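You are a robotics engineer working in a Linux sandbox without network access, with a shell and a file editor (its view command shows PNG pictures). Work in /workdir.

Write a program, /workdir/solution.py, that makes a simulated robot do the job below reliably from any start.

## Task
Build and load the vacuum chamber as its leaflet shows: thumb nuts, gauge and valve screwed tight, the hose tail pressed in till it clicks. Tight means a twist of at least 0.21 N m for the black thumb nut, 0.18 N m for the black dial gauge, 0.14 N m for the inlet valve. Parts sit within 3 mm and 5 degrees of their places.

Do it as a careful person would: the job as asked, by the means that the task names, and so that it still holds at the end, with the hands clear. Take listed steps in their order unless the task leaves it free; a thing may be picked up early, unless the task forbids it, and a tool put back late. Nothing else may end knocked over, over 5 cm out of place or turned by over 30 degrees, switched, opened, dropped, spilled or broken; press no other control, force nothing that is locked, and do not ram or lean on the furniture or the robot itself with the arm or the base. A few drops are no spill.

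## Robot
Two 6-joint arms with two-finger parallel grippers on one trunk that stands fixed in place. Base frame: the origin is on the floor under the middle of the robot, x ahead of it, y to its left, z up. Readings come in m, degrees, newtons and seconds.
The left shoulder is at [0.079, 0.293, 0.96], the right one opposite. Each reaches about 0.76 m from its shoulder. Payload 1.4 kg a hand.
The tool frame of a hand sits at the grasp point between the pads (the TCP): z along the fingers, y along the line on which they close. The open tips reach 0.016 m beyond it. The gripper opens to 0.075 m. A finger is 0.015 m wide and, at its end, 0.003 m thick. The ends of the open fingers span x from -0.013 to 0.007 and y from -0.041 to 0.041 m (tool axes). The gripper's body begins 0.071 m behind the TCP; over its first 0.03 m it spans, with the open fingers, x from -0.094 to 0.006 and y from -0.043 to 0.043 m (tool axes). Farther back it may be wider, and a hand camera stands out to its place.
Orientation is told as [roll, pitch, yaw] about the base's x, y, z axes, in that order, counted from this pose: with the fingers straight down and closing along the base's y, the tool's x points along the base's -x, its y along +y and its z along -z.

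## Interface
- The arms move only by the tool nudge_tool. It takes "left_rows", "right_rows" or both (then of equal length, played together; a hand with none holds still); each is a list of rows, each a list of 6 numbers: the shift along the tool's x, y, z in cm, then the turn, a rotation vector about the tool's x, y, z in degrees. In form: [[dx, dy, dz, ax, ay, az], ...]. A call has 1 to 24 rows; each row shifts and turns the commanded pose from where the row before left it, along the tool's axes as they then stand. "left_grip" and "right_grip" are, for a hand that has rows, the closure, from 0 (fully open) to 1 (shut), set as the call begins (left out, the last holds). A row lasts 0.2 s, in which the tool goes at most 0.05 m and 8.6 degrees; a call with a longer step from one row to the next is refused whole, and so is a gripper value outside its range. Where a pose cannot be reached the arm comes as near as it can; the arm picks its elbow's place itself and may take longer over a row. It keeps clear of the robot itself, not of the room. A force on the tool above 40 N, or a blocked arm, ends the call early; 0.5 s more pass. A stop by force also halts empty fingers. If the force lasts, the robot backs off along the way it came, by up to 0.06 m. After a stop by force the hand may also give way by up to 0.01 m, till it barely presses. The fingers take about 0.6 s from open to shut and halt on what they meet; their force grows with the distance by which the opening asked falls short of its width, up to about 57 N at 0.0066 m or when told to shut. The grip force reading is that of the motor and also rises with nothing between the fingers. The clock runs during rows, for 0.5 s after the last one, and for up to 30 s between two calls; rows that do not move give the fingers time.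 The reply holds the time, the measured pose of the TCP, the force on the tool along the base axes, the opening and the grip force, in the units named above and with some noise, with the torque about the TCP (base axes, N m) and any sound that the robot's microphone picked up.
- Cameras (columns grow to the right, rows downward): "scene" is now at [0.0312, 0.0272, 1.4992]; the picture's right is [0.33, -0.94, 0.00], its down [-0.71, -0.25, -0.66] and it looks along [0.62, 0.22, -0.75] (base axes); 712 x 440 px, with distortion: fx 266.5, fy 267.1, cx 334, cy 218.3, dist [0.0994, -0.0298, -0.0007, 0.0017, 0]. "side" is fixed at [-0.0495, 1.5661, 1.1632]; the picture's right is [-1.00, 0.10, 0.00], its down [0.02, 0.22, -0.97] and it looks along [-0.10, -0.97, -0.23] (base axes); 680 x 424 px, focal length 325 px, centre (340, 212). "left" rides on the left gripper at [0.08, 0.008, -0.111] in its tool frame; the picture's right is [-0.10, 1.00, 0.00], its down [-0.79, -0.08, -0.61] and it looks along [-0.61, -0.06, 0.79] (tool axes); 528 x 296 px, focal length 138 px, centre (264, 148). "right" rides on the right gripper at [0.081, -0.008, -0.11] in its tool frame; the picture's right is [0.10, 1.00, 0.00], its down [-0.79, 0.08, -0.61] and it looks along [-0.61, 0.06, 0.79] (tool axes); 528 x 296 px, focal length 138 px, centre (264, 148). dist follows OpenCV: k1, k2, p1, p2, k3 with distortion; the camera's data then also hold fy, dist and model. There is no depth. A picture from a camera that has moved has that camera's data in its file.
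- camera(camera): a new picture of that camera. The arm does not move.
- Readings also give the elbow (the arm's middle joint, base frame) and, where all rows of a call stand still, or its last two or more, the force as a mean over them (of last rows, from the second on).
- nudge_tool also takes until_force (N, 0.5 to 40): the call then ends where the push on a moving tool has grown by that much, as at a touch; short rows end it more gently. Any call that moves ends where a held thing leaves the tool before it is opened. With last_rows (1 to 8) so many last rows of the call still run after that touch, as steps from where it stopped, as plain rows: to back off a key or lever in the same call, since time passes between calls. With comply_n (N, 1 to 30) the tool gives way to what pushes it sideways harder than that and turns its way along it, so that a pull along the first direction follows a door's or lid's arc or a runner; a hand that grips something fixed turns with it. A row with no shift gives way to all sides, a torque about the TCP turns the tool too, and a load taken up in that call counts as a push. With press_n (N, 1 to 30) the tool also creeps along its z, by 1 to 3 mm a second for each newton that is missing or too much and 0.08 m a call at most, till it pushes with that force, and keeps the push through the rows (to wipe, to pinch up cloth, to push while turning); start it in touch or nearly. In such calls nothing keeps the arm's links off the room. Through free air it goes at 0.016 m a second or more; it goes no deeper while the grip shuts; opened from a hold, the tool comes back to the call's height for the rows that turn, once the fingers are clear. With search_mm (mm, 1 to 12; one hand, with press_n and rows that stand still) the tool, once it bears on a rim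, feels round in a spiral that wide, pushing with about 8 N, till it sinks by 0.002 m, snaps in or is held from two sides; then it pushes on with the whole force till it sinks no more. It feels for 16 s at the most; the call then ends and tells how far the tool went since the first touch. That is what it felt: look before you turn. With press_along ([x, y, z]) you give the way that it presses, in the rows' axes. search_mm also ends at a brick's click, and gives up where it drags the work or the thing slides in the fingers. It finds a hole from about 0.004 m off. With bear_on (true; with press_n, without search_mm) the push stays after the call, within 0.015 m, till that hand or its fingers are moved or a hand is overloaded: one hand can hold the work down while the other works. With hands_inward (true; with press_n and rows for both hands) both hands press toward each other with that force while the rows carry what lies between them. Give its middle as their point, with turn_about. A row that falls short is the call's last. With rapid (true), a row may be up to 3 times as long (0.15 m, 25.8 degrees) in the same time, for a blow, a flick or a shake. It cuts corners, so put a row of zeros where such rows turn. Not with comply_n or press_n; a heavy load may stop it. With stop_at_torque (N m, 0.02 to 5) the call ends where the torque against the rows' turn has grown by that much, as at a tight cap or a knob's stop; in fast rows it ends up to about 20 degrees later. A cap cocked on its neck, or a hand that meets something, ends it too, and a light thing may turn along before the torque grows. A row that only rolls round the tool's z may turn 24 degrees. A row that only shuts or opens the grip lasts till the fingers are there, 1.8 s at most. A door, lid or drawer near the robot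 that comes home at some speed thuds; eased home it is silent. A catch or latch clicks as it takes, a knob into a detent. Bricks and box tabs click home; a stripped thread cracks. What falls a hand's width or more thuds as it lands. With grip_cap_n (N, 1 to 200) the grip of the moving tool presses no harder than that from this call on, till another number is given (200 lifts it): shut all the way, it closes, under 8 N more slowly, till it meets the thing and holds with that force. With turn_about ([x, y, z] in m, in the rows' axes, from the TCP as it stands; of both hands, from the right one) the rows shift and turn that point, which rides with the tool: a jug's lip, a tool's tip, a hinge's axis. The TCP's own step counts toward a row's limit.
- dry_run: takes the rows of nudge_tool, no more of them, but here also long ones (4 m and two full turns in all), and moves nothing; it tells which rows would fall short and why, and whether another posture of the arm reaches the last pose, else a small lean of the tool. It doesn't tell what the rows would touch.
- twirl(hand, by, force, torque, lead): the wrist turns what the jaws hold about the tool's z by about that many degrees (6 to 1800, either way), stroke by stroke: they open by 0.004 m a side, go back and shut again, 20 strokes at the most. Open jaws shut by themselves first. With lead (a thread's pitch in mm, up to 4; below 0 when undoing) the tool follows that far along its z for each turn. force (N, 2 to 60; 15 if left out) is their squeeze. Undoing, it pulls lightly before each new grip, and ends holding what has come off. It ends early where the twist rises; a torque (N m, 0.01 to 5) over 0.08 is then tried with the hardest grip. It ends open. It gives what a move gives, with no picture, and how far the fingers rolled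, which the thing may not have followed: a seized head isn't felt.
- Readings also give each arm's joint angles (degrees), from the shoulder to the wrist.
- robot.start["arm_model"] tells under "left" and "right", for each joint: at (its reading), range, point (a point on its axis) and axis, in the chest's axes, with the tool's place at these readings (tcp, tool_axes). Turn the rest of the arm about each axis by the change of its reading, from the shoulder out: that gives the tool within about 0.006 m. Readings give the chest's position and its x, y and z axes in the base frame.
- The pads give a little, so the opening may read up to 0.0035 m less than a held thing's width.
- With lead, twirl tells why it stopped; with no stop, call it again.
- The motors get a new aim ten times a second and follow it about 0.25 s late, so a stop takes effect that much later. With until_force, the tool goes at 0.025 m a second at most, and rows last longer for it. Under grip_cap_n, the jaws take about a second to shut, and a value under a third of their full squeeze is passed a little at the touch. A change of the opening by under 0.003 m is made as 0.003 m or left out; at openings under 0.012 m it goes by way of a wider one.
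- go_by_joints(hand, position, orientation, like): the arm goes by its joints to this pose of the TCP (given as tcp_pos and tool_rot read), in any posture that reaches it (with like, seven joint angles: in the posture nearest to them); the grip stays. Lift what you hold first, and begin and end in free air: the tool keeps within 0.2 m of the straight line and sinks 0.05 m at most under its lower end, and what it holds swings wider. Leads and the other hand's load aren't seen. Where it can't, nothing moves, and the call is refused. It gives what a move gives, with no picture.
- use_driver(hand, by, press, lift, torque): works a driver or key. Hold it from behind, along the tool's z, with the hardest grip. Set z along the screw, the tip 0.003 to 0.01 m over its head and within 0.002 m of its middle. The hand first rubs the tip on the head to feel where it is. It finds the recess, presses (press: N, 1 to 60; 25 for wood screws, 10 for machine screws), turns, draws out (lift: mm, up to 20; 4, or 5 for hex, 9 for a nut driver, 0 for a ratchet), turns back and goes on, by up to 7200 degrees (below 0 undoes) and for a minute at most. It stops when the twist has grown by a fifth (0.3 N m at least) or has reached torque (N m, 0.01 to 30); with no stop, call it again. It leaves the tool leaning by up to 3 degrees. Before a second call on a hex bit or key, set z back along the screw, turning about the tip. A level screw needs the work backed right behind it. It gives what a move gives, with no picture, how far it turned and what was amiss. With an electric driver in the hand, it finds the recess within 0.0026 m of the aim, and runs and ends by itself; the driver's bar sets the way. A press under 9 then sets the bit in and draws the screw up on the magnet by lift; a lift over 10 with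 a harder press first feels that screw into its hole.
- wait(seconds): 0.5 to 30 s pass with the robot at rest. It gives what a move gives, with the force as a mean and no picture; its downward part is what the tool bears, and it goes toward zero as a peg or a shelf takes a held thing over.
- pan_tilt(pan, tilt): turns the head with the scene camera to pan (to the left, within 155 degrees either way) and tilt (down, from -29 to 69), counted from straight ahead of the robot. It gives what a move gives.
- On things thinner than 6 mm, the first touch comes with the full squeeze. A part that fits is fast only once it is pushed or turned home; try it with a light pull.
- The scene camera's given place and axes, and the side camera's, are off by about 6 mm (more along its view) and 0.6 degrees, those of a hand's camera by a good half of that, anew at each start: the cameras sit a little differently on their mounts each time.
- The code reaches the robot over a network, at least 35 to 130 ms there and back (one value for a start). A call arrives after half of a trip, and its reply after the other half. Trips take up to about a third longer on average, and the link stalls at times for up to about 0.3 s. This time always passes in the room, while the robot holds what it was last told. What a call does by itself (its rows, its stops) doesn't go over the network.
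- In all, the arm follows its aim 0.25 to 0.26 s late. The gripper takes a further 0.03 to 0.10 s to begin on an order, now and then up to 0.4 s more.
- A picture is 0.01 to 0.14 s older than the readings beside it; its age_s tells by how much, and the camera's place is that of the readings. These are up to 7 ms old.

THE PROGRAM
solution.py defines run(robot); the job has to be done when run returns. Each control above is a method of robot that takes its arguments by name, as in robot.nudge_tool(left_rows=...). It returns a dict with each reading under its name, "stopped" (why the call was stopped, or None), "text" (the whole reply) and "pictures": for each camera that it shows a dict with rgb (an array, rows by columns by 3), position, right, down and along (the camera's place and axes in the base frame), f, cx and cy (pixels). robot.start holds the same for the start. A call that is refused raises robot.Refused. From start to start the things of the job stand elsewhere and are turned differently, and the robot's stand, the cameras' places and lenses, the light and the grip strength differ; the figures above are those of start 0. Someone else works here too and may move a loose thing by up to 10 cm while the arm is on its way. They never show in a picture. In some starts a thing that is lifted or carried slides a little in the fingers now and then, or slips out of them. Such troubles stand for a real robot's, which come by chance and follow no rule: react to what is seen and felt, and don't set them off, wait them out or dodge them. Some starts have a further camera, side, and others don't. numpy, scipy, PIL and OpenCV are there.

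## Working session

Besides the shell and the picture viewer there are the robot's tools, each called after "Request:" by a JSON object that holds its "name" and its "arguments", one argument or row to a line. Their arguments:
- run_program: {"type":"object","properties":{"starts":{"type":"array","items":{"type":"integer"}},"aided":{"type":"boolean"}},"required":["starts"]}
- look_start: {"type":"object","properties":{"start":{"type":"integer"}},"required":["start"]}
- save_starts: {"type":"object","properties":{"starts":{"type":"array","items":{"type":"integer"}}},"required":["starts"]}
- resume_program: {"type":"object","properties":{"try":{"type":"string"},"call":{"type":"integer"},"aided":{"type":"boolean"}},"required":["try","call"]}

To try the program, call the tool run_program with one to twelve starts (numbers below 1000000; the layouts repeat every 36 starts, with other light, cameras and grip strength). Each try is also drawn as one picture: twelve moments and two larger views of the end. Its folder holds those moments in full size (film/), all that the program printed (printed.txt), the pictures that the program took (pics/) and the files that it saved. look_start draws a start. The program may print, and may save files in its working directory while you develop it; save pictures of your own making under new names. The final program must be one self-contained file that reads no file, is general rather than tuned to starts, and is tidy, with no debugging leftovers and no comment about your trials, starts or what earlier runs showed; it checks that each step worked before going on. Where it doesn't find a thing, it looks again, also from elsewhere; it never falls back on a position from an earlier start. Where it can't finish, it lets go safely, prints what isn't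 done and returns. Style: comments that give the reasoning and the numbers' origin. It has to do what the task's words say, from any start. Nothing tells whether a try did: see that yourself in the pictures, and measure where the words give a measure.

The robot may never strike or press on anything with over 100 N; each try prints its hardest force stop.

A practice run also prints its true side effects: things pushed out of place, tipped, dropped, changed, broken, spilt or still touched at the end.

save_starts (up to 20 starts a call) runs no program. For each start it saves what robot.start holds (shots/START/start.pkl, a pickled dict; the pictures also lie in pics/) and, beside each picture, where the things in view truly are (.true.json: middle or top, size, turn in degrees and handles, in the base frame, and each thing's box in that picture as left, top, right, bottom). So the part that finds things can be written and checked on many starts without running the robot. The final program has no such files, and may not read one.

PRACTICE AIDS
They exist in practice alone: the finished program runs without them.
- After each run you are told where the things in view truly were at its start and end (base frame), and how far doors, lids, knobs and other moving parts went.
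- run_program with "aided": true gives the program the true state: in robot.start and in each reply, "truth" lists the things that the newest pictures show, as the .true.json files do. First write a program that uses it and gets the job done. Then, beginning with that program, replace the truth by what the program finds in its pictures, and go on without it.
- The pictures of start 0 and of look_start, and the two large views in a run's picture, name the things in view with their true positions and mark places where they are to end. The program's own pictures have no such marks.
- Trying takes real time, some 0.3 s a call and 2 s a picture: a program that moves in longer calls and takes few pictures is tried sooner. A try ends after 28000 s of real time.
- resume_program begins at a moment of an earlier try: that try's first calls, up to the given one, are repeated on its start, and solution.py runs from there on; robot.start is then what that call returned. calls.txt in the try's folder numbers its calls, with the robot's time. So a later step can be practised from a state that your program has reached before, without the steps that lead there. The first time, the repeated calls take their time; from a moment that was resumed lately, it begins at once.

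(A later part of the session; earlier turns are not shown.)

Request:
{"name": "run_program", "arguments": {
  "starts": [13,14,16,18,3,22],
  "aided": true
}}

```text
start 13: the program crashed; ended at 1961 s after 862 calls; force stops 0; side effects: none; picture: runs/040_start13/film.png
truly, at the start (base frame, m): chamber base middle [0.543, 0.103, 0.82], turned -90.0 degrees; flat black gasket middle [0.52, 0.467, 0.754], turned -110.0 degrees; red rim gasket middle [0.783, 0.441, 0.745], turned 110.0 degrees; clear chamber tube middle [0.626, 0.285, 0.795], turned 77.0 degrees; white blank cradle middle [0.723, 0.008, 0.75], turned -26.0 degrees; steel sinker weight middle [0.39, 0.434, 0.752], turned 101.0 degrees; chamber lid middle [0.663, -0.152, 0.76], turned -66.0 degrees; maple pen blank middle [0.491, -0.182, 0.785], turned -87.0 degrees; maple pen blank middle [0.493, -0.227, 0.785], turned -87.0 degrees; maple pen blank middle [0.495, -0.272, 0.785], turned -87.0 degrees; wide steel washer middle [0.418, -0.035, 0.767], turned -87.0 degrees; wide steel washer middle [0.421, -0.091, 0.767], turned -87.0 degrees; wide steel washer middle [0.424, -0.147, 0.767], turned -87.0 degrees; blue sealing ring middle [0.426, -0.203, 0.767], turned -87.0 degrees; blue sealing ring middle [0.429, -0.259, 0.767], turned -87.0 degrees; black thumb nut middle [0.728, 0.228, 0.747], turned -126.0 degrees
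truly, at the end (base frame, m): chamber base middle [0.469, 0.117, 0.82], turned -86.0 degrees; flat black gasket middle [0.468, 0.117, 0.755], turned -160.0 degrees; red rim gasket middle [0.766, 0.44, 0.745], turned 112.0 degrees; clear chamber tube middle [0.468, 0.117, 0.812], turned 51.0 degrees; white blank cradle middle [0.469, 0.116, 0.763], turned -86.0 degrees; steel sinker weight middle [0.467, 0.116, 0.842], turned -87.0 degrees; chamber lid middle [0.663, -0.152, 0.76], turned -66.0 degrees; maple pen blank middle [0.466, 0.14, 0.797], turned 4.0 degrees; maple pen blank middle [0.468, 0.116, 0.797], turned -86.0 degrees; maple pen blank middle [0.471, 0.092, 0.797], turned 4.0 degrees; wide steel washer middle [0.418, -0.035, 0.767], turned -87.0 degrees; wide steel washer middle [0.421, -0.091, 0.767], turned -87.0 degrees; wide steel washer middle [0.423, -0.147, 0.767], turned -87.0 degrees; blue sealing ring middle [0.426, -0.203, 0.767], turned -87.0 degrees; blue sealing ring middle [0.429, -0.259, 0.767], turned -87.0 degrees; black thumb nut middle [0.728, 0.228, 0.747], turned -126.0 degrees
kind=kind: self.add(kind)) for kind in ORDER]
                                  ~~~~~~~~^^^^^^
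  File "solution.py", line 3187, in add
    self.persist(thing, lambda: self.build_in(thing, tighten=kind != "nut"))
    ~~~~~~~~~~~~^^^^^^^^^^^^^^^^^^^^^^^^^^^^^^^^^^^^^^^^^^^^^^^^^^^^^^^^^^^^
  File "solution.py", line 3046, in persist
    self.recover(thing, mishap, attempt)
    ~~~~~~~~~~~~^^^^^^^^^^^^^^^^^^^^^^^^
  File "solution.py", line 3275, in _rec
    if MISHAPS[0]>6 or self.link.readings.get('clock',0)>1900: self.finish(); raise RuntimeError('dev limit')
                                                                              ^^^^^^^^^^^^^^^^^^^^^^^^^^^^^^^
RuntimeError: dev limit

Traceback (most recent call last):
  File "solution.py", line 3244, in run
    finally: note('wall',time.time()-T0,'cpu',time.process_time()); save_log()
                                                                    ~~~~~~~~^^
  File "solution.py", line 3239, in save_log
    def save_log(): pickle.dump(LOG,open('log.pkl','wb')); pickle.dump(SNAPS,open('snaps.pkl','wb'))
                                                           ~~~~~~~~~~~^^^^^^^^^^^^^^^^^^^^^^^^^^^^^^
_pickle.PicklingError: Can't pickle <class '<run_path>.Thing'>: import of module '<run_path>' failed

start 14: the program crashed; ended at 1251 s after 727 calls; force stops 0; side effects: none; picture: runs/040_start14/film.png
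truly, at the start (base frame, m): chamber base middle [0.482, 0.129, 0.82], turned -179.0 degrees; flat black gasket middle [0.35, 0.462, 0.754], turned -95.0 degrees; red rim gasket middle [0.656, 0.472, 0.745], turned 103.0 degrees; clear chamber tube middle [0.567, 0.324, 0.795], turned -174.0 degrees; white blank cradle middle [0.337, 0.307, 0.75], turned -47.0 degrees; steel sinker weight middle [0.32, 0.099, 0.752], turned 167.0 degrees; chamber lid middle [0.59, -0.152, 0.76], turned -90.0 degrees; maple pen blank middle [0.441, -0.179, 0.785], turned -90.0 degrees; maple pen blank middle [0.441, -0.224, 0.785], turned -90.0 degrees; maple pen blank middle [0.441, -0.269, 0.785], turned -90.0 degrees; wide steel washer middle [0.374, -0.03, 0.767], turned -90.0 degrees; wide steel washer middle [0.374, -0.086, 0.767], turned -90.0 degrees; wide steel washer middle [0.375, -0.142, 0.767], turned -90.0 degrees; blue sealing ring middle [0.375, -0.198, 0.767], turned -90.0 degrees; blue sealing ring middle [0.375, -0.254, 0.767], turned -90.0 degrees; black thumb nut middle [0.3, 0.0, 0.747], turned -129.0 degrees
truly, at the end (base frame, m): chamber base middle [0.437, 0.113, 0.82], turned -179.0 degrees; flat black gasket middle [0.438, 0.113, 0.755], turned 165.0 degrees; red rim gasket middle [0.437, 0.113, 0.866], turned 53.0 degrees; clear chamber tube middle [0.438, 0.112, 0.812], turned 146.0 degrees; white blank cradle middle [0.437, 0.112, 0.763], turned 1.0 degrees; steel sinker weight middle [0.436, 0.112, 0.842], turned -179.0 degrees; chamber lid middle [0.438, 0.102, 0.879], turned -179.0 degrees; maple pen blank middle [0.462, 0.113, 0.797], turned -89.0 degrees; maple pen blank middle [0.437, 0.112, 0.797], turned -87.0 degrees; maple pen blank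 middle [0.413, 0.111, 0.797], turned -89.0 degrees; wide steel washer middle [0.379, 0.16, 0.878], turned -42.0 degrees; wide steel washer middle [0.374, -0.085, 0.767], turned -90.0 degrees; wide steel washer middle [0.375, -0.141, 0.767], turned -90.0 degrees; blue sealing ring middle [0.469, 0.114, 0.886], turned -89.0 degrees; blue sealing ring middle [0.406, 0.114, 0.886], turned -50.0 degrees; black thumb nut middle [0.3, 0.0, 0.747], turned -129.0 degrees
The chamber is built and loaded.
Traceback (most recent call last):
  File "solution.py", line 3244, in run
    finally: note('wall',time.time()-T0,'cpu',time.process_time()); save_log()
                                                                    ~~~~~~~~^^
  File "solution.py", line 3239, in save_log
    def save_log(): pickle.dump(LOG,open('log.pkl','wb')); pickle.dump(SNAPS,open('snaps.pkl','wb'))
                                                           ~~~~~~~~~~~^^^^^^^^^^^^^^^^^^^^^^^^^^^^^^
_pickle.PicklingError: Can't pickle <class '<run_path>.Thing'>: import of module '<run_path>' failed

start 16: the program crashed; ended at 1073 s after 604 calls; force stops 0; side effects: none; picture: runs/040_start16/film.png
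truly, at the start (base frame, m): chamber base middle [0.48, 0.07, 0.82], turned -90.0 degrees; flat black gasket middle [0.356, 0.419, 0.754], turned -88.0 degrees; red rim gasket middle [0.621, 0.426, 0.745], turned 175.0 degrees; clear chamber tube middle [0.573, 0.255, 0.795], turned 89.0 degrees; white blank cradle middle [0.43, 0.218, 0.75], turned -65.0 degrees; steel sinker weight middle [0.319, 0.239, 0.752], turned 61.0 degrees; chamber lid middle [0.566, -0.175, 0.76], turned -90.0 degrees; maple pen blank middle [0.404, -0.287, 0.785], turned -93.0 degrees; maple pen blank middle [0.401, -0.332, 0.785], turned -93.0 degrees; maple pen blank middle [0.399, -0.377, 0.785], turned -93.0 degrees; wide steel washer middle [0.345, -0.134, 0.767], turned -93.0 degrees; wide steel washer middle [0.342, -0.19, 0.767], turned -93.0 degrees; wide steel washer middle [0.339, -0.246, 0.767], turned -93.0 degrees; blue sealing ring middle [0.337, -0.302, 0.767], turned -93.0 degrees; blue sealing ring middle [0.334, -0.358, 0.767], turned -93.0 degrees; black thumb nut middle [0.503, -0.063, 0.747], turned 6.0 degrees
truly, at the end (base frame, m): chamber base middle [0.407, 0.066, 0.82], turned -86.0 degrees; flat black gasket middle [0.407, 0.066, 0.755], turned -123.0 degrees; red rim gasket middle [0.406, 0.067, 0.866], turned 110.0 degrees; clear chamber tube middle [0.406, 0.067, 0.812], turned 64.0 degrees; white blank cradle middle [0.406, 0.066, 0.763], turned -86.0 degrees; steel sinker weight middle [0.405, 0.066, 0.842], turned -87.0 degrees; chamber lid middle [0.419, 0.066, 0.879], turned -87.0 degrees; maple pen blank middle [0.404, 0.089, 0.797], turned 4.0 degrees; maple pen blank middle [0.406, 0.065, 0.797], turned 2.0 degrees; maple pen blank middle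 [0.408, 0.042, 0.797], turned 3.0 degrees; wide steel washer middle [0.342, -0.19, 0.767], turned -93.0 degrees; wide steel washer middle [0.339, -0.246, 0.767], turned -93.0 degrees; black thumb nut middle [0.503, -0.063, 0.747], turned 6.0 degrees; black thumb nut middle [0.333, -0.037, 0.747], turned -60.0 degrees; black thumb nut middle [0.363, 0.007, 0.894], turned 92.0 degrees; black dial gauge middle [0.405, 0.098, 0.921], turned -136.0 degrees
The chamber is built and loaded.
Traceback (most recent call last):
  File "solution.py", line 3244, in run
    finally: note('wall',time.time()-T0,'cpu',time.process_time()); save_log()
                                                                    ~~~~~~~~^^
  File "solution.py", line 3239, in save_log
    def save_log(): pickle.dump(LOG,open('log.pkl','wb')); pickle.dump(SNAPS,open('snaps.pkl','wb'))
                                                           ~~~~~~~~~~~^^^^^^^^^^^^^^^^^^^^^^^^^^^^^^
_pickle.PicklingError: Can't pickle <class '<run_path>.Thing'>: import of module '<run_path>' failed

start 18: the program crashed; ended at 1173 s after 666 calls; force stops 0; side effects: none; picture: runs/040_start18/film.png
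truly, at the start (base frame, m): chamber base middle [0.493, 0.071, 0.82], turned -142.0 degrees; flat black gasket middle [0.403, 0.406, 0.754], turned -98.0 degrees; red rim gasket middle [0.581, 0.407, 0.745], turned -112.0 degrees; clear chamber tube middle [0.51, 0.26, 0.795], turned -90.0 degrees; white blank cradle middle [0.415, 0.251, 0.75], turned -97.0 degrees; steel sinker weight middle [0.32, 0.192, 0.752], turned -77.0 degrees; chamber lid middle [0.529, -0.187, 0.76], turned -83.0 degrees; maple pen blank middle [0.332, -0.265, 0.785], turned -90.0 degrees; maple pen blank middle [0.332, -0.31, 0.785], turned -90.0 degrees; maple pen blank middle [0.332, -0.355, 0.785], turned -90.0 degrees; wide steel washer middle [0.266, -0.115, 0.767], turned -90.0 degrees; wide steel washer middle [0.266, -0.171, 0.767], turned -90.0 degrees; wide steel washer middle [0.266, -0.227, 0.767], turned -90.0 degrees; blue sealing ring middle [0.266, -0.283, 0.767], turned -90.0 degrees; blue sealing ring middle [0.266, -0.339, 0.767], turned -90.0 degrees; black thumb nut middle [0.267, 0.431, 0.747], turned 5.0 degrees
truly, at the end (base frame, m): chamber base middle [0.425, 0.01, 0.82], turned -147.0 degrees; flat black gasket middle [0.424, 0.01, 0.755], turned -143.0 degrees; red rim gasket middle [0.424, 0.011, 0.866], turned -158.0 degrees; clear chamber tube middle [0.424, 0.011, 0.812], turned -125.0 degrees; white blank cradle middle [0.423, 0.011, 0.763], turned 33.0 degrees; steel sinker weight middle [0.425, 0.01, 0.842], turned -147.0 degrees; chamber lid middle [0.43, 0.0, 0.879], turned -147.0 degrees; maple pen blank middle [0.444, 0.024, 0.797], turned -146.0 degrees; maple pen blank middle [0.423, 0.01, 0.797], turned -147.0 degrees; maple pen blank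 middle [0.403, -0.004, 0.797], turned -57.0 degrees; wide steel washer middle [0.351, 0.019, 0.878], turned -68.0 degrees; wide steel washer middle [0.266, -0.171, 0.767], turned -90.0 degrees; wide steel washer middle [0.266, -0.227, 0.767], turned -90.0 degrees; blue sealing ring middle [0.45, 0.028, 0.886], turned -54.0 degrees; blue sealing ring middle [0.396, -0.007, 0.886], turned -147.0 degrees; black thumb nut middle [0.267, 0.431, 0.747], turned 5.0 degrees
The chamber is built and loaded.
Traceback (most recent call last):
  File "solution.py", line 3244, in run
    finally: note('wall',time.time()-T0,'cpu',time.process_time()); save_log()
                                                                    ~~~~~~~~^^
  File "solution.py", line 3239, in save_log
    def save_log(): pickle.dump(LOG,open('log.pkl','wb')); pickle.dump(SNAPS,open('snaps.pkl','wb'))
                                                           ~~~~~~~~~~~^^^^^^^^^^^^^^^^^^^^^^^^^^^^^^
_pickle.PicklingError: Can't pickle <class '<run_path>.Thing'>: import of module '<run_path>' failed

start 3: the program crashed; ended at 1304 s after 759 calls; force stops 0; side effects: none; picture: runs/040_start3/film.png
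truly, at the start (base frame, m): chamber base middle [0.622, 0.029, 0.82], turned -93.0 degrees; flat black gasket middle [0.493, 0.371, 0.754], turned -104.0 degrees; red rim gasket middle [0.672, 0.371, 0.745], turned 175.0 degrees; clear chamber tube middle [0.583, 0.213, 0.795], turned 100.0 degrees; white blank cradle middle [0.463, 0.177, 0.75], turned -103.0 degrees; steel sinker weight middle [0.393, 0.147, 0.752], turned 111.0 degrees; chamber lid middle [0.653, -0.24, 0.76], turned -96.0 degrees; maple pen blank middle [0.52, -0.322, 0.785], turned -91.0 degrees; maple pen blank middle [0.519, -0.367, 0.785], turned -91.0 degrees; maple pen blank middle [0.518, -0.412, 0.785], turned -91.0 degrees; wide steel washer middle [0.457, -0.17, 0.767], turned -91.0 degrees; wide steel washer middle [0.456, -0.226, 0.767], turned -91.0 degrees; wide steel washer middle [0.455, -0.282, 0.767], turned -91.0 degrees; blue sealing ring middle [0.453, -0.338, 0.767], turned -91.0 degrees; black thumb nut middle [0.449, 0.056, 0.747], turned 28.0 degrees; black thumb nut middle [0.636, -0.111, 0.747], turned -124.0 degrees
truly, at the end (base frame, m): chamber base middle [0.472, 0.087, 0.82], turned -96.0 degrees; flat black gasket middle [0.471, 0.088, 0.755], turned -152.0 degrees; red rim gasket middle [0.471, 0.089, 0.866], turned 130.0 degrees; clear chamber tube middle [0.472, 0.088, 0.812], turned 85.0 degrees; white blank cradle middle [0.471, 0.087, 0.763], turned -96.0 degrees; steel sinker weight middle [0.469, 0.088, 0.842], turned 84.0 degrees; chamber lid middle [0.484, 0.086, 0.879], turned -96.0 degrees; maple pen blank middle [0.474, 0.111, 0.797], turned -6.0 degrees; maple pen blank middle [0.471, 0.087, 0.797], turned -6.0 degrees; maple pen blank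 middle [0.469, 0.063, 0.797], turned -6.0 degrees; wide steel washer middle [0.455, -0.226, 0.767], turned -91.0 degrees; wide steel washer middle [0.454, -0.282, 0.767], turned -91.0 degrees; black thumb nut middle [0.384, 0.449, 0.747], turned 79.0 degrees; black thumb nut middle [0.636, -0.111, 0.747], turned -124.0 degrees; black thumb nut middle [0.419, 0.036, 0.894], turned 154.0 degrees; black dial gauge middle [0.475, 0.119, 0.921], turned -136.0 degrees
The chamber is built and loaded.
Traceback (most recent call last):
  File "solution.py", line 3244, in run
    finally: note('wall',time.time()-T0,'cpu',time.process_time()); save_log()
                                                                    ~~~~~~~~^^
  File "solution.py", line 3239, in save_log
    def save_log(): pickle.dump(LOG,open('log.pkl','wb')); pickle.dump(SNAPS,open('snaps.pkl','wb'))
                                                           ~~~~~~~~~~~^^^^^^^^^^^^^^^^^^^^^^^^^^^^^^
_pickle.PicklingError: Can't pickle <class '<run_path>.Thing'>: import of module '<run_path>' failed

start 22: the program crashed; ended at 1193 s after 676 calls; force stops 0; side effects: none; picture: runs/040_start22/film.png
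truly, at the start (base frame, m): chamber base middle [0.53, 0.12, 0.82], turned -90.0 degrees; flat black gasket middle [0.46, 0.488, 0.754], turned -93.0 degrees; red rim gasket middle [0.735, 0.44, 0.745], turned 9.0 degrees; clear chamber tube middle [0.609, 0.285, 0.795], turned -99.0 degrees; white blank cradle middle [0.461, 0.306, 0.75], turned 98.0 degrees; steel sinker weight middle [0.372, 0.335, 0.752], turned 2.0 degrees; chamber lid middle [0.629, -0.083, 0.76], turned -96.0 degrees; maple pen blank middle [0.461, -0.198, 0.785], turned -100.0 degrees; maple pen blank middle [0.453, -0.242, 0.785], turned -100.0 degrees; maple pen blank middle [0.446, -0.286, 0.785], turned -100.0 degrees; wide steel washer middle [0.421, -0.039, 0.767], turned -100.0 degrees; wide steel washer middle [0.412, -0.094, 0.767], turned -100.0 degrees; wide steel washer middle [0.402, -0.149, 0.767], turned -100.0 degrees; blue sealing ring middle [0.393, -0.204, 0.767], turned -100.0 degrees; blue sealing ring middle [0.383, -0.259, 0.767], turned -100.0 degrees; black thumb nut middle [0.395, 0.237, 0.747], turned 61.0 degrees
truly, at the end (base frame, m): chamber base middle [0.417, 0.109, 0.82], turned -85.0 degrees; flat black gasket middle [0.417, 0.109, 0.755], turned -155.0 degrees; red rim gasket middle [0.417, 0.109, 0.866], turned -47.0 degrees; clear chamber tube middle [0.416, 0.109, 0.812], turned -134.0 degrees; white blank cradle middle [0.417, 0.108, 0.763], turned 95.0 degrees; steel sinker weight middle [0.416, 0.108, 0.842], turned -85.0 degrees; chamber lid middle [0.429, 0.109, 0.879], turned -85.0 degrees; maple pen blank middle [0.415, 0.131, 0.797], turned 5.0 degrees; maple pen blank middle [0.417, 0.108, 0.797], turned 5.0 degrees; maple pen blank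 middle [0.419, 0.083, 0.797], turned 5.0 degrees; wide steel washer middle [0.412, -0.094, 0.767], turned -100.0 degrees; wide steel washer middle [0.402, -0.149, 0.767], turned -100.0 degrees; black thumb nut middle [0.395, 0.237, 0.747], turned 61.0 degrees; black thumb nut middle [0.698, 0.094, 0.747], turned 2.0 degrees; black thumb nut middle [0.374, 0.048, 0.894], turned -143.0 degrees; black dial gauge middle [0.414, 0.14, 0.921], turned -135.0 degrees
The chamber is built and loaded.
Traceback (most recent call last):
  File "solution.py", line 3244, in run
    finally: note('wall',time.time()-T0,'cpu',time.process_time()); save_log()
                                                                    ~~~~~~~~^^
  File "solution.py", line 3239, in save_log
    def save_log(): pickle.dump(LOG,open('log.pkl','wb')); pickle.dump(SNAPS,open('snaps.pkl','wb'))
                                                           ~~~~~~~~~~~^^^^^^^^^^^^^^^^^^^^^^^^^^^^^^
_pickle.PicklingError: Can't pickle <class '<run_path>.Thing'>: import of module '<run_path>' failed
```

```bash
cd /workdir; grep -n "def snapshot" -A10 dev/tail.py; cat dev/n.sh; for s in 13 14 16 18 3 22; do echo "== $s"; bash dev/n.sh 040_start$s 0 2000 | grep -E "FAILED|DRAW|touch  |  touch|drawn|gate|RING|PUSH|ASIDE|DRAG|SLID" | cut -c1-170 | grep -v "hook touch"; done
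```

```text
37:def snapshot(cell,seat,eyes):
38-    d=copy.deepcopy({k:v for k,v in dump(cell).items() if k!='readings'}); d['readings']={}
39-    d['seat']={**{k:copy.deepcopy(v) for k,v in seat.__dict__.items() if k not in('target','eyes')},'kind':seat.target.kind,'T':seat.target.T.copy(),'eyes':[a.side for a in eyes]}; SNAPS.append(d)
40-def undump(cls,robot,d):
41-    cell=cls.__new__(cls); cell.__dict__.update(d['cell']); cell.link=Link(robot); cell.link.readings={**d['readings'],**cell.link.readings}; CALLS[0]=d['n']; cell.things=[]; cell.arms=[]; cell.random=np.random.default_rng(0)
42-    for t in d['things']: cell.things.append(Thing(t['kind'],t['T'])); cell.things[-1].__dict__.update(t)
43-    for a in d['arms']:
44-        a=dict(a); arm=Arm.__new__(Arm); arm.link=cell.link; arm.chain=Chain(a['side']); arm.as_read=Chain(a['side']); arm.chain.root=a.pop('root'); arm.__dict__.update(copy.deepcopy(ARM_DEFAULTS)); arm.__dict__.update(a)
45-        if 'friction' in a: arm.kick=np.full((6,2),.3*DEG); arm.astray=True
46-        arm.held=None if a['held'] is None else cell.things[a['held']]
47-        if a['grasp']: arm.grasp=Grip.__new__(Grip); arm.grasp.__dict__.update(a['grasp'])
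awk -v a=$2 -v b=$3 '$1>=a && $1<=b' runs/$1/notes.txt | grep -vE "${4:-kept|sank|CHECKP}" | sed -E 's/ +/ /g; s/\[ /[/g; s/ \]/]/g' | cut -c1-140
== 13
 36 ASIDE nut left 0.52 0.87 18.00 [398.8 120.6 740.2] yaw 0.0 tilt 0.0 [384.8 280. 740.] yaw 90.0 tilt 0.0
 54 DRAG left 13.36 47.00 [-86.98 7.64 -0.34] [35.31 28.76 29.75]
 115 DRAW cradle right 5.89 [-70. 0. 0.] [21.69 77.44 48.58 4.07 86.6 87.14]
 121 drawn [-70.45 2.16 3.88]
 266 ASIDE blank right 0.78 9.01 30.00 [492.1 -228.7 745.2] yaw -87.3 tilt 0.0 [564.1 -20. 740.] yaw 120.0 tilt 0.0
 420 gate [-0.53 0.56 -3.39]
 436 DRAW red gasket left 4.64 [-100. 0. 0.] [-16.02 76.57 57.63 -9.12 86.28 87.39]
 443 drawn [-106.63 0.32 -8.63]
 475 DRAW red gasket left 4.62 [-100. 0. 0.] [-17.05 75.92 59.05 -9.89 86.26 87.38]
 482 drawn [-103.23 -1.24 -8.61]
 518 DRAW red gasket left 4.29 [-60.62 -35. 0.] [-15.58 76.38 53.47 0.23 86.55 87.1]
 524 drawn [-63.38 -35.88 -8.59]
 547 DRAW red gasket left 4.63 [-100. 0. 0.] [-17.09 76.34 58.14 -9.39 86.27 87.38]
 554 drawn [-106.44 0.2 -8.67]
 576 DRAW red gasket left 4.64 [-100. 0. 0.] [-16.82 76.56 57.67 -9.14 86.27 87.39]
 583 drawn [-106.42 -3.23 -8.52]
 602 DRAW red gasket left 4.36 [-60.62 -35. 0.] [-14.02 76.65 52.91 0.53 86.55 87.1]
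 608 drawn [-64.92 -35. -8.57]
 615 FAILED no way to bring the red gasket to its place
 622 DRAW red gasket left 3.88 [-70. 0. 0.] [-8.81 72.65 57.9 -5.51 92.62 -43.16]
 627 drawn [-75.08 -2.79 -11.2]
 641 DRAW red gasket left 3.96 [-70. 0. 0.] [-9.66 73.4 56.32 -4.68 92.61 -43.17]
 647 drawn [-76.1 -0.96 -11.24]
 662 DRAW red gasket left 5.72 [-100. 0. 0.] [-17.04 77.07 53.02 -0.01 86.55 87.1]
 668 drawn [-101.62 0.15 -4.6]
 684 DRAW red gasket left 5.89 [-70. 0. 0.] [-16.25 76.02 55.27 -1.21 86.53 87.08]
 690 drawn [-74.09 -1.12 -4.63]
 703 DRAW red gasket left 5.77 [-100. 0. 0.] [-16.69 75.42 56.55 -1.89 86.51 87.07]
 709 drawn [-103.67 1.36 -4.84]
 725 DRAW red gasket left 3.79 [-60.62 -35. 0.] [-7.21 72.86 57.9 -5.72 92.62 -43.16]
 730 drawn [-65.54 -37.07 -9.65]
 748 FAILED no way to bring the red gasket to its place
 754 DRAW red gasket left 3.89 [-60.62 -35. 0.] [-7.04 73.61 56.32 -4.89 92.61 -43.17]
 759 drawn [-64.45 -37.83 -9.61]
 775 DRAW red gasket left 3.76 [-60.62 -35. 0.] [-7.54 72.6 58.47 -6.03 92.62 -43.16]
 781 drawn [-66.96 -38.9 -9.52]
 788 DRAW red gasket left 4.32 [-60.62 -35. 0.] [-14.06 75.27 56.35 -1.53 86.52 87.07]
 794 drawn [-64.41 -36.15 -7.01]
 813 DRAW red gasket left 4.25 [-60.62 -35. 0.] [-14.44 74.74 57.48 -2.13 86.51 87.06]
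 819 drawn [-62.4 -35.4 -6.92]
 825 DRAW red gasket left 4.18 [-70. 0. 0.] [-17.18 73.37 60.43 -3.71 86.47 87.04]
 831 drawn [-75.35 -1.22 -6.73]
 845 DRAW red gasket left 4.29 [-60.62 -35. 0.] [-14.1 75.04 56.83 -1.79 86.51 87.07]
 851 drawn [-63.37 -34.39 -6.76]
 858 FAILED no way to bring the red gasket to its place
== 14
 36 ASIDE sinker left 0.72 0.92 12.00 [321.3 97.6 740.2] yaw 167.3 tilt 0.0 [505.5 470. 740.] yaw 30.0 tilt 0.0
 53 ASIDE nut right 0.64 0.86 18.00 [323.4 165.3 740.2] yaw 0.0 tilt 0.0 [290. -70. 740.] yaw 140.0 tilt 0.0
 72 DRAG left 8.35 47.00 [-55.56 -27.81 -0.27] [-27.48 -36.24 29.85]
 356 gate [0.01 -0.73 -2.49]
 584 RING [0.24 -0.25 1.05] 0.68 [-0.2 1.06 0.83] 1.00
 615 RING [-0.03 -0.58 0.79] 0.91 [0.09 -0.37 0.92] 1.00
== 16
 36 ASIDE nut right 0.43 0.72 18.00 [305.2 127.2 740.2] yaw -0.0 tilt 0.0 [490. -300. 740.] yaw 60.0 tilt 0.0
 56 DRAG left 13.96 47.00 [-81.23 -10.15 -0.16] [35.46 28.6 29.74]
 305 gate [-0.99 0.37 -2.68]
 472 RING [-0.64 -0.8 0.88] 0.93 [-0.14 0.03 1.08] 1.00
 503 RING [-0.62 -0.32 0.89] 0.95 [0.3 -0.7 1.28] 1.00
== 18
 36 DRAG right 14.32 47.00 [-75.21 -63.14 -0.15] [-0.66 -45.53 29.77]
 98 ASIDE cradle left 2.44 5.64 0.00 [412.7 252.3 739.9] yaw 83.6 tilt 0.0 [400. 190. 740.] yaw -30.0 tilt 0.0
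 331 gate [-0.94 0.93 -3.11]
 507 RING [1.35 0.56 1.04] 0.87 [0.22 0.15 0.96] 0.95
 507 PUSH left 0.57 24.00
 509 RING [1.05 0.56 1.03] 0.85 [0.8 0.13 0.52] 0.94
 511 RING [0.85 0.66 0.97] 0.71 [0.62 0.35 0.87] 1.00
 520 RING [0.33 0.55 0.8] 0.87 [0.64 0.37 1.01] 0.96
 548 RING [-0.48 -0.37 0.93] 0.82 [-0.09 0.1 1.37] 1.00
== 3
 36 ASIDE sinker left 0.65 0.96 18.00 [392.8 146.3 740.2] yaw 111.0 tilt 0.0 [411.5 270. 740.] yaw 0.0 tilt 0.0
 54 ASIDE cradle left 0.83 1.10 18.00 [463. 175.8 740.2] yaw 76.6 tilt 0.0 [410.4 -80. 740.] yaw -60.0 tilt 0.0
 70 ASIDE nut left 0.44 0.74 18.00 [448.8 55. 740.] yaw 0.0 tilt 0.0 [384.8 450. 740.] yaw 110.0 tilt 0.0
 88 DRAG right 74.08 47.00 [-157.31 61.9 -0.18] [27.98 -35.9 29.8]
 385 gate [-1.53 0.17 -3.21]
 529 FAILED the nut is not where it was
 601 RING [0.38 0.41 1.02] 0.65 [0.15 -0.65 1.09] 0.89
 631 RING [-2.72 -1.39 0.94] 0.78 [0.23 -0.04 1.79] 0.81
 631 PUSH left 0.37 24.00
 635 RING [-2.66 -1.3 1.09] 0.85 [0.38 0.41 0.63] 0.98
 637 RING [-2.73 -1.46 1.06] 0.77 [0.22 0.53 0.93] 0.89
 645 RING [-0.56 -0.25 0.96] 0.83 [0.33 0.53 0.68] 1.00
== 22
 36 ASIDE nut left 0.39 0.59 18.00 [378.6 54.1 740.3] yaw 0.0 tilt 0.0 [336.8 -50. 740.] yaw 40.0 tilt 0.0
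 56 DRAG left 14.24 47.00 [-122.9 -16.39 -0.23] [35.84 28.14 29.72]
 270 FAILED the left arm was stopped: out of reach
 325 gate [-0.44 0.4 -4.71]
 497 RING [-0.42 0.32 0.83] 0.86 [0.68 -0.19 0.51] 0.97
 539 RING [-1.33 2.35 1.13] 0.63 [0.12 -1.4 1.41] 0.96
 539 PUSH right 0.68 24.00
 541 RING [-1.61 1.61 1.18] 0.83 [0.34 -1.28 1.74] 1.00
 543 RING [-1.93 1.7 1.12] 0.76 [0.38 -1.27 1.73] 0.81
 549 RING [-0.9 1.63 1.19] 0.92 [0.27 -1.26 1.71] 1.00
 549 PUSH right 1.10 24.00
 551 RING [-1.83 1.45 1.15] 0.71 [0.5 -1.22 1.91] 0.98
 553 RING [-1.37 1.55 1.24] 0.73 [0.2 -1.38 1.57] 0.76
 559 RING [-1.06 2.16 1.16] 0.64 [0.21 -1.34 1.59] 0.98
 559 PUSH right 0.45 24.00
 561 RING [0.21 1.85 1.34] 0.70 [0.45 -1.86 0.68] 0.79
 563 RING [-1.45 1.31 1.14] 0.60 [0.51 -1.1 0.71] 0.64
 570 RING [0.99 0.59 1.13] 0.73 [0.47 -1.86 0.54] 0.79
```

```bash
cd /workdir && sed -i "s/if k not in('target','eyes')}/if k not in('target','eyes','passes')}/" dev/tail.py && cat src/f_parts.py | head -100; cat dev/far.py; bash dev/n.sh 040_start13 430 480 jogged; bash dev/n.sh 040_start22 255 275 jogged
```

```text
# ---------------------------------------------------------------------------
# The parts. Sizes (mm) were measured from close-up pictures. A part's origin is the
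# middle of the face it stands on; the base's label and the gauge's dial face its -y.
# ---------------------------------------------------------------------------

TABLE = 0.74
LIGHT, BLUE, RED = (0.87, -0.35, 0.35), (-0.4, -0.5, 0.8), (-0.3, 0.95, 0)
STEEL_ON_BLUE, STEEL_ON_WOOD, BRASS = (0.94, 0.2, -0.3), (0, -0.7, 0.7), (0, 0.5, -0.85)
HAZE = (-0.3, -3, 1.5)  # the tube's tint is faint, so it counts threefold
FLOOR, ROD_TOP, VALVE_TOP, RECESS = 12.8, 160, 43.7, 1.3
RODS = [(0, 74), (-56.7, -47.6), (56.7, -47.6)]
POCKETS = (-24, 0, 24)
PORTS = {"gauge": (-32, 0), "valve": (32, 0)}


def mark(radius, z, **more):
    """A circle drawn on a face: the mouth of a hole."""
    return Round(radius, (z - 0.1, z), edges="t", clear=True, **more)


def base_solids():
    solids = [Round(88, (0, FLOOR), tone=BLUE),
              Round(46.25, (FLOOR, 26.3), hole=43.65, edges="tT", tone=STEEL_ON_BLUE),
              box((-30.2, 30.2), (-76, -70.1), (FLOOR, 12.9), edges="t", tone=STEEL_ON_BLUE)]
    for side in (1, -1):
        solids.append(box((-30, 30), (-1.6, 1.6), (FLOOR, 20.7), at=(0, 17.75 * side), edges="t", tone=STEEL_ON_BLUE))
        solids.append(box((-1.7, 1.7), (-8, 8), (FLOOR, 20.7), at=(40.3 * side, 0), edges="t", tone=STEEL_ON_BLUE))
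    for at in RODS:
        solids += [hexagon(7.6, (FLOOR, 18.4), at=at, edges="t", tone=STEEL_ON_BLUE),
                   Round(3.9, (18.4, 132), at=at, edges="s"), Round(3.9, (132, ROD_TOP), at=at, edges="ts")]
    return solids


def lid_solids():
    a = np.arange(72) * 5 * DEG
    circle = np.column_stack([np.cos(a), np.sin(a)])
    rim = np.vstack([63 * circle] + [14.1 * circle[::3] + at for at in RODS])
    solids = [Prism(rim[ConvexHull(rim).vertices], (0, 6), edges="t", tone=STEEL_ON_WOOD)]
    solids += [mark(4.6, 6, at=at, tone=DARK) for at in RODS]
    for at in PORTS.values():
        solids += [Round(18.3, (6, 6.5), at=at, edges="t", tone=BRASS), hexagon(15, (6.5, 16), at=at, edges=""),
                   mark(7, 14.7, at=at, tone=DARK)]
    return solids


def cradle_walls():
    return ([box((-37.5, 37.5), (-2, 2), (0, 20), at=(0, 13 * side)) for side in (1, -1)]
            + [box((-1.2, 1.2), (-15, 15), (0, 20), at=(x, 0)) for x in (-36.3, -12, 12, 36.3)]
            + [box((-37.5, 37.5), (-15, 15), (0, 4))])


def stem(radius):
    """Its end is left out: over a hole, that is easily taken for the hole's rim."""
    return Round(radius, (-11, 0), edges="s")


def gauge_solids():
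    dial = pose(turn(90 * DEG * EX), (0, 0, 41.8 * MM))
    return [Round(26.2, (-11.4, 11.2), frame=dial), box((-6.7, 6.7), (-6.7, 6.7), (3, 17), edges="s"),
            Round(9.5, (0, 3), edges="bs"), stem(5.9)]


def valve_solids():
    return [hexagon(11.4, (0, 8), edges="bs"), Round(10.9, (8, 30), edges="s"), Round(9.5, (30, VALVE_TOP), edges="ts"),
            mark(5, VALVE_TOP, tone=DARK), box((-16.5, 16.5), (-19, -14.7), (15.3, 24), tone=RED), stem(5.9)]


TRAY_TOP = 18
PEGS = [(56 * k, 0) for k in range(-2, 3)]
TRAY_PLACES = [("washer", (*at, 26.4)) for at in PEGS[:3]] + [("ring", (*at, 26.4)) for at in PEGS[3:]] + [
    ("gauge", (-106, 66, TRAY_TOP)), ("valve", (-48, 66, TRAY_TOP)), ("tail", (-3.7, 66, TRAY_TOP))] + [
    ("blank", (38 + 45 * k, 66, 4.4)) for k in range(3)]

# kind: (solids as the cameras see them, how many times it repeats in a full turn; 0 for round)
SHAPES = {
    "base": (base_solids(), 1),
    "black gasket": ([Round(59.8, (0, 4), hole=48.5, edges="tbTB", tone=DARK)], 0),
    "cradle": ([box((-37.5, 37.5), (-15, 15), (0, 20), tone=LIGHT)] + [
        box((-10.2, 10.2), (-10.5, 10.5), (19.9, 20), at=(x, 0), edges="t", tone=DARK, clear=True) for x in POCKETS], 2),
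    "blank": ([box((-10, 10), (-10, 10), (0, 79.5))], 4),
    "sinker": ([box((-38.8, 38.8), (-14.8, 14.8), (0, 12), edges="ts"), Round(6.5, (12, 24), edges="ts"),
                box((-38.4, 38.4), (-14.4, 14.4), (-0.05, 0), edges="b", clear=True)], 2),
    "tube": ([Glass(54, (0, 110), hole=48.8, edges="s", tone=HAZE, clear=True)], 0),
    "red gasket": ([Round(59.8, (0, 10), hole=46.8, edges="tbT", tone=RED)], 0),
    "lid": (lid_solids(), 1),
    "washer": ([Round(11, (0, 2), edges=""), mark(11, 2.1), mark(4.45, 2.1)], 0),
    "nut": ([Round(14.8, (5.9, 15.4), tone=DARK), Round(9, (0, 5.9), edges=""), mark(4, 15.4, tone=DARK),
             mark(8.6, -0.05, tone=BRASS), mark(4, -0.05, tone=DARK)], 0),
    "ring": ([Round(10, (0, 3), hole=6.8, edges="tbT", tone=BLUE)], 0),
    "gauge": (gauge_solids(), 1),
    "valve": (valve_solids(), 1),
    "tail": ([Round(7.4, (0, 9.6)), Round(4.2, (9.6, 33), edges="ts"), stem(4.2)], 0),
    "rod": ([Round(3.9, (-12, 0), edges="s"), mark(3.9, 0.05)], 0),  # its free end
    "port": ([Round(13, (-9.5, -RECESS), edges=""), mark(7, 0.05 - RECESS, tone=DARK)], 0),  # its top
    "collar": ([Round(13, (-9.5, 0), edges=""), Round(18.3, (-10, -9.5), edges="t", tone=BRASS)], 0),  # of a port
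    "tray": ([box((-141.6, 147.8), (-26, 94), (0, TRAY_TOP), edges="tb")], 1),
}
BODIES = {  # where what a finger meets differs from what a camera sees
exec(open('/workdir/dev/lib.py').read())
import time
c=load_state('039_start13',112)
for kind in ('cradle','red gasket'):
    t=c.one(kind); t0=time.time()
    draws=[(cost+more,cost,arm,q,way) for cost,way in c.slides(t) if cost<np.inf for more,arm,q in c.strokes(t,way) if more<15]
    print(kind,len(draws),time.time()-t0)
    for d in sorted(draws,key=lambda d:d[0])[:3]: print(round(d[0],1),round(d[1],1),d[2].side,d[4]*1000,d[3][0,0]/DEG,tilt_of(d[2].chain.tool(d[3][0,0])@pose(FINGERS_DOWN))/DEG)
t=c.one('tube')
for x in (.72,.74,.76,.78,.8):
    t.T=flat(x,.3,TABLE); p=best_plan(c.arms,t,[(*c.on_table(t)[:3],[t])]); print(x,p.cost,p.arm and p.grip.lean/DEG)
 430 under 7.08 at [0.05 -0.2 0.] [-1.34 0.86]
 431 down [-1.11 0.95 1.47] [0.11 0.04 0.09]
 436 anchor left [-0.1 -0.49 0.42] [-0.18 0.18 0.15] 0.83 0.39
 436 anchor right [0.92 0.59 3.59] [0.61 0.06 -0.21] 0.61 0.62
 436 SITS tube [-0.76 -0.37 -0.67] [0.61 0.43 -0.] 0.49 0.65
 436 CHECKPOINT done tube wall 1017 clock 837.50
 436 DRAW red gasket left 4.64 [-100. 0. 0.] [-16.02 76.57 57.63 -9.12 86.28 87.39]
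 441 touch [0.03 1.81 0.95]
 443 drawn [-106.63 0.32 -8.63]
 447 watch 2.57 False [-153.79 -125.43 175.99]
 449 watch 2.59 False [-160.39 102.62 169.08]
 452 inspected red gasket [680.29 441.68 740.] 0.03 [674.9 442.9 739.5] yaw -0.0 tilt 0.1
 456 sightings []
 456 watch 4.04 False [-2.1 86.26 86.04]
 459 sightings [(np.float64(-0.0), array([522., -447., 740.]))]
 461 watch 4.07 False [6.96 128.6 147.52]
 463 watch 3.84 False [-108.23 -111.12 138.96]
 466 inspected red gasket [522. -447. 740.] 0.07 [492.1 -469.5 740.1] yaw -0.0 tilt 0.6
 466 watch 3.01 False [-67.73 -192.74 179.32]
 468 sightings [(np.float64(-0.24), array([768., 450., 740.])), (np.float64(-0.13), array([816., 519., 740.])), (np.float64(-0.07), array([7
 470 watch 0.97 False [-187.29 -140.57 216.82]
 472 watch 0.85 False [-210.53 80.82 201.09]
 475 inspected red gasket [768. 450. 740.] 0.69 [775.5 453.2 741.5] yaw -0.0 tilt 0.5
 475 DRAW red gasket left 4.62 [-100. 0. 0.] [-17.05 75.92 59.05 -9.89 86.26 87.38]
 480 touch [2.5 -0.25 0.85]
 255 sank -1.50 -1.53 0.62
 257 anchor right [-1.32 3.7 3.42] [0.77 0.44 -0.18] 0.77 0.67
 257 anchor left [2.11 -3.47 0.5] [-0.35 0.5 1.02] 0.55 0.46
 257 target [0.19 0.42 -0.16] 0.57 0.48
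 257 held [-0.03 -0.03 -1.32] [0.15 -0.82 -0.2] 0.87 0.82 0.71 19.00
 257 miss [0.36 -0.9] 0.21 askew 0.76 above 3.25
 263 under 7.46 at [0.06 -0.22 -0.01] [-0.64 -1.3]
 264 down [-1.12 -1.71 -1.09] [-0.45 -0.09 0.03]
 269 anchor right [-3.1 1.8 6.49] [0.57 0.39 -0.19] 0.82 0.71
 269 anchor left [2.14 -3.55 0.44] [-0.37 0.52 1.02] 0.55 0.46
 269 SITS blank [-1.02 -1.38 -0.53] [1.03 0.39 -2.48] 0.80 0.59
 269 CHECKPOINT done blank wall 647 clock 504.40
 269 PLAN sinker left 0.87 18.00 30.00
 270 ~ left hand out of reach, approached as far as the arm can: row 10 (row 10: the arm would meet the robot's body; short by 0.007 m and 2
 270 FAILED the left arm was stopped: out of reach
 270 CHECKPOINT failed sinker wall 650 clock 507.90
 275 watch 3.93 False [10.13 -86.23 184.96]
```

```bash
cd /workdir && cat src/j_grips.py
```

```text
# ---------------------------------------------------------------------------
# Grips. The fingers close level on an upright part; the hand may lean about that line,
# which lengthens its reach. About 20 degrees suits the slant of the fingertips best.
# ---------------------------------------------------------------------------

PAD = np.array([(x, 0, z) for z in np.arange(-15, 16.1, 0.5) for x in np.arange(-9, 6.1, 0.5)
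                if x > -6 - 1.1 * (16 - z)]) * MM
LEANS = np.array([0, 6, 12, 18, 24, 30, 36, 42, 47, 52]) * DEG
BOTH_WAYS = (0, 180)

# kind: [(where on the part, directions of closing, width there, height of the fingertips and of the
#         top of the faces they grip, how much worse this grip is than the best)], in mm and degrees
PINCHES = {
    "base": [(45 * np.array([np.cos(a * DEG), np.sin(a * DEG)]), (a, a + 180), 2.6, 14.5, 25.6, 0)
             for a in range(0, 360, 10)],
    "black gasket": [((54.2, 0), BOTH_WAYS, 11.3, tip, 4, cost) for tip, cost in ((-1.5, 0), (0.9, 3))],
    "red gasket": [((53.3, 0), BOTH_WAYS, 13, 2, 10, 0)],
    "tube": [((51.4, 0), BOTH_WAYS, 5.2, 88, 110, 0)],
    "cradle": [((x, 0), (90,), 30, 10, 20, (x / 20) ** 2) for x in (-31, -20, 0, 20, 31)] + [
        ((x, 0), (0,), 2.4, 15.5, 20, 5) for x in (-36.3, 36.3)],
    "blank": [((0, 0), (0,), 20, 58, 80, 0), ((0, 0), (0,), 20, 66, 80, 1)],
    "sinker": [((0, 0), (90,), 30, 3, 12, 0)] + [((0, 0), range(0, 180, 15), 13, 14, 24, 1)],
    "lid": [(at, range(30, 360, 60), 26, 8, 16, 0) for at in PORTS.values()],
    "washer": [((0, 0), (0,), 22, -3.5, 2, 0), ((0, 0), (0,), 22, 0.9, 2.9, 8)],
    "nut": [((0, 0), (0,), 30, 3, 15, 0)],
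    "ring": [((0, 0), (0,), 20, -1.5, 3, 0), ((0, 0), (0,), 20, 0.9, 3.9, 8)],
    "valve": [((0, 0), range(0, 360, 20), 19, 31.5, 43.7, 0)],
    "gauge": [((0, 0), (90, 270), 22, 40, 62, 0)],
    "tail": [((0, 0), (0,), 8, 13.5, 30, 0)],
}
# Further pinches for a part that has toppled: (middle, line of closing, width)
GIRTHS = {"blank": [((0, 0, z), EX, 20) for z in (12, 40)], "gauge": [((0, 0, 42), EX, 52)],
          "cradle": [((x, 0, 10), EZ, 20) for x in (12, 32)],
          "sinker": [((22, y, 6), EZ, 12) for y in (-9, 9)] + [((28, 0, 6), EY, 30), ((0, 0, 23), EX, 13)],
          "nut": [((0, 0, 7.7), EZ, 15.4)], "valve": [((0, 0, 16.3), EZ, 54.7)], "tail": [((0, 0, 11), EZ, 44)]}
SIDE_ROOM, SEAT_ROOM = 8 * MM, 4 * MM  # between each open finger and the part: to take it, and to let it go
STEEPEST_PINCH = 0.65  # sine of its line's slope; any steeper, one finger is under the part


class Grip:
    """The tool's pose T in a part's axes, with the pads' touching part centred on `at`."""

    def __init__(self, at, across, lean, width, tip, top, cost=0.0):
        R = hand_axes(across - np.pi / 2, lean)
        pad = PAD @ R.T
        height = tip * MM - pad[:, 2].min()
        touching = pad[pad[:, 2] + height < top * MM].mean(0)
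        self.T = pose(R, np.r_[np.array(at) * MM - touching[:2], height])
        self.lean, self.width, self.tip = lean, width * MM, tip * MM
        self.span = self.width  # what the fingers have to pass on their way down
        self.cost, self.rough = cost + abs(lean - 20 * DEG) / (30 * DEG), False


def grips_for(kind):
    leans = [*LEANS, 60 * DEG, 68 * DEG] if kind == "tube" else LEANS  # on a lower part, the camera would meet the table
    return [Grip(at, across * DEG, lean, *rest) for at, directions, *rest in PINCHES[kind]
            for across in directions for lean in leans]


def toppled_grips(thing, T):
    """Grips on a part that lies at T, along those of its pinches that are not too steep.

    Taken with the hand leaned far back, it comes upright as the hand leans forward.
    """
    pinches = [(np.r_[at, (tip + top) / 2], turn(across * DEG * EZ)[:, 0], width, cost)
               for at, directions, width, tip, top, cost in PINCHES[thing.kind] for across in directions if across < 180]
    grips, seen = [], set()
    for U, (at, line, width, cost), way in itertools.product(
            thing.alike(T), pinches + [(*girth, 2) for girth in GIRTHS.get(thing.kind, [])], (1, -1)):
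        line, side = way * U[:3, :3] @ line, unit(np.cross(EZ, way * U[:3, :3] @ line))
        frame = pose(np.column_stack([line, side, np.cross(line, side)]), apply(U, np.array(at) * MM))
        if abs(line[2]) < (STEEPEST_PINCH if thing.symmetry else 0.1) and frame.round(3).tobytes() not in seen:
            seen.add(frame.round(3).tobytes())
            for lean, depth in itertools.product([*-LEANS[1:8], *LEANS], (3, 7)):
                grip = Grip((0, 0), 0, lean, width, -depth, depth, cost + 2 / depth + 3 * abs(line[2]))
                grip.T, grip.rough = inverse(T) @ frame @ grip.T, True
                grip.span += round(2 * abs(line[2])) * 14 * MM
                grips.append(grip)
    return grips


def upright_ways(arm, poses, rise):
    """Joint angles (..., 5, 6) along the straight way up from tool poses."""
    poses = np.repeat(poses[..., None, :, :], 5, -3)
    poses[..., 2, 3] += rise * np.array([0, 0.2, 0.45, 0.7, 1])
    return arm.chain.solve(poses)


def way_costs(space, poses, rise, opening):
    """How poor each tool pose is, with the way up from it: inf if it is unreachable or in something."""
    q = upright_ways(space.arm, poses, rise)
    room = space.arm.room(q).min(-1)
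    costs = np.full(room.shape, np.inf)
    able = np.argwhere((room > 1.5 * DEG) & (np.abs(poses[..., 2, 1]) < STEEPEST_PINCH))
    for first in range(0, len(able), 100):
        some = tuple(able[first:first + 100].T)
        # Leaned farther than it ever has to for reach, the hand is hard to steer.
        lean = np.arctan2(-poses[some][:, 2, 0], -poses[some][:, 2, 2])
        crowding = space.crowding(q[some], opening).max(-1) + (np.maximum(lean - LEANS[-1], 0) / (8 * DEG)) ** 2
        # The wrist's sideways joint is best near its middle: there its small steps move the tip level.
        sideways = (q[some][:, 0, 4] - 90 * DEG) / (35 * DEG)
        stretched = np.maximum(52 * DEG - q[some][:, 0, 2], 0) / (14 * DEG)  # a nearly straight elbow creeps
        costs[some] = np.where(crowding < 12, crowding + 8 * DEG / room[some] + sideways ** 2 + stretched ** 2, np.inf)
    return costs


def overhangs(things):
    """The room under the fitted lid: a hand can't come down into it."""
    rim = SHAPES["lid"][0][0].corners / MM
    return [Thing("overhang", t.T, [Prism(rim, (-130, 0))]) for t in things if t.kind == "lid" and t.fitted]


class Plan:
    """Which arm takes a part with which grip, and the part's pose at each end."""

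    def __init__(self, cost, arm=None, grip=None, poses=None):
        self.cost, self.arm, self.grip, self.poses = cost, arm, grip, poses


def best_plan(arms, thing, ends, grips=None):
    """`ends` are (the poses that the part may have there, rise, room beside the fingers, things around)."""
    first, best = ends[0][0][0], Plan(np.inf)
    grips = grips or (toppled_grips(thing, first) if toppled(first) else grips_for(thing.kind))
    for arm, span in itertools.product(arms, {grip.span for grip in grips}):
        some = [grip for grip in grips if grip.span == span]
        costs, chosen = np.array([grip.cost for grip in some]), []
        for poses, rise, side_room, things in ends:
            live, tools = costs < best.cost, np.array(poses) @ np.array([grip.T for grip in some])[:, None]
            each = np.full(tools.shape[:2], np.inf)
            each[live] = way_costs(Space(arm, things + overhangs(things)), tools[live], rise, span + 2 * side_room)
            costs, chosen = costs + each.min(1), chosen + [np.array(poses)[each.argmin(1)]]
        if costs.min() < best.cost:
            best = Plan(costs.min(), arm, some[costs.argmin()], [poses[costs.argmin()] for poses in chosen])
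    return best
```

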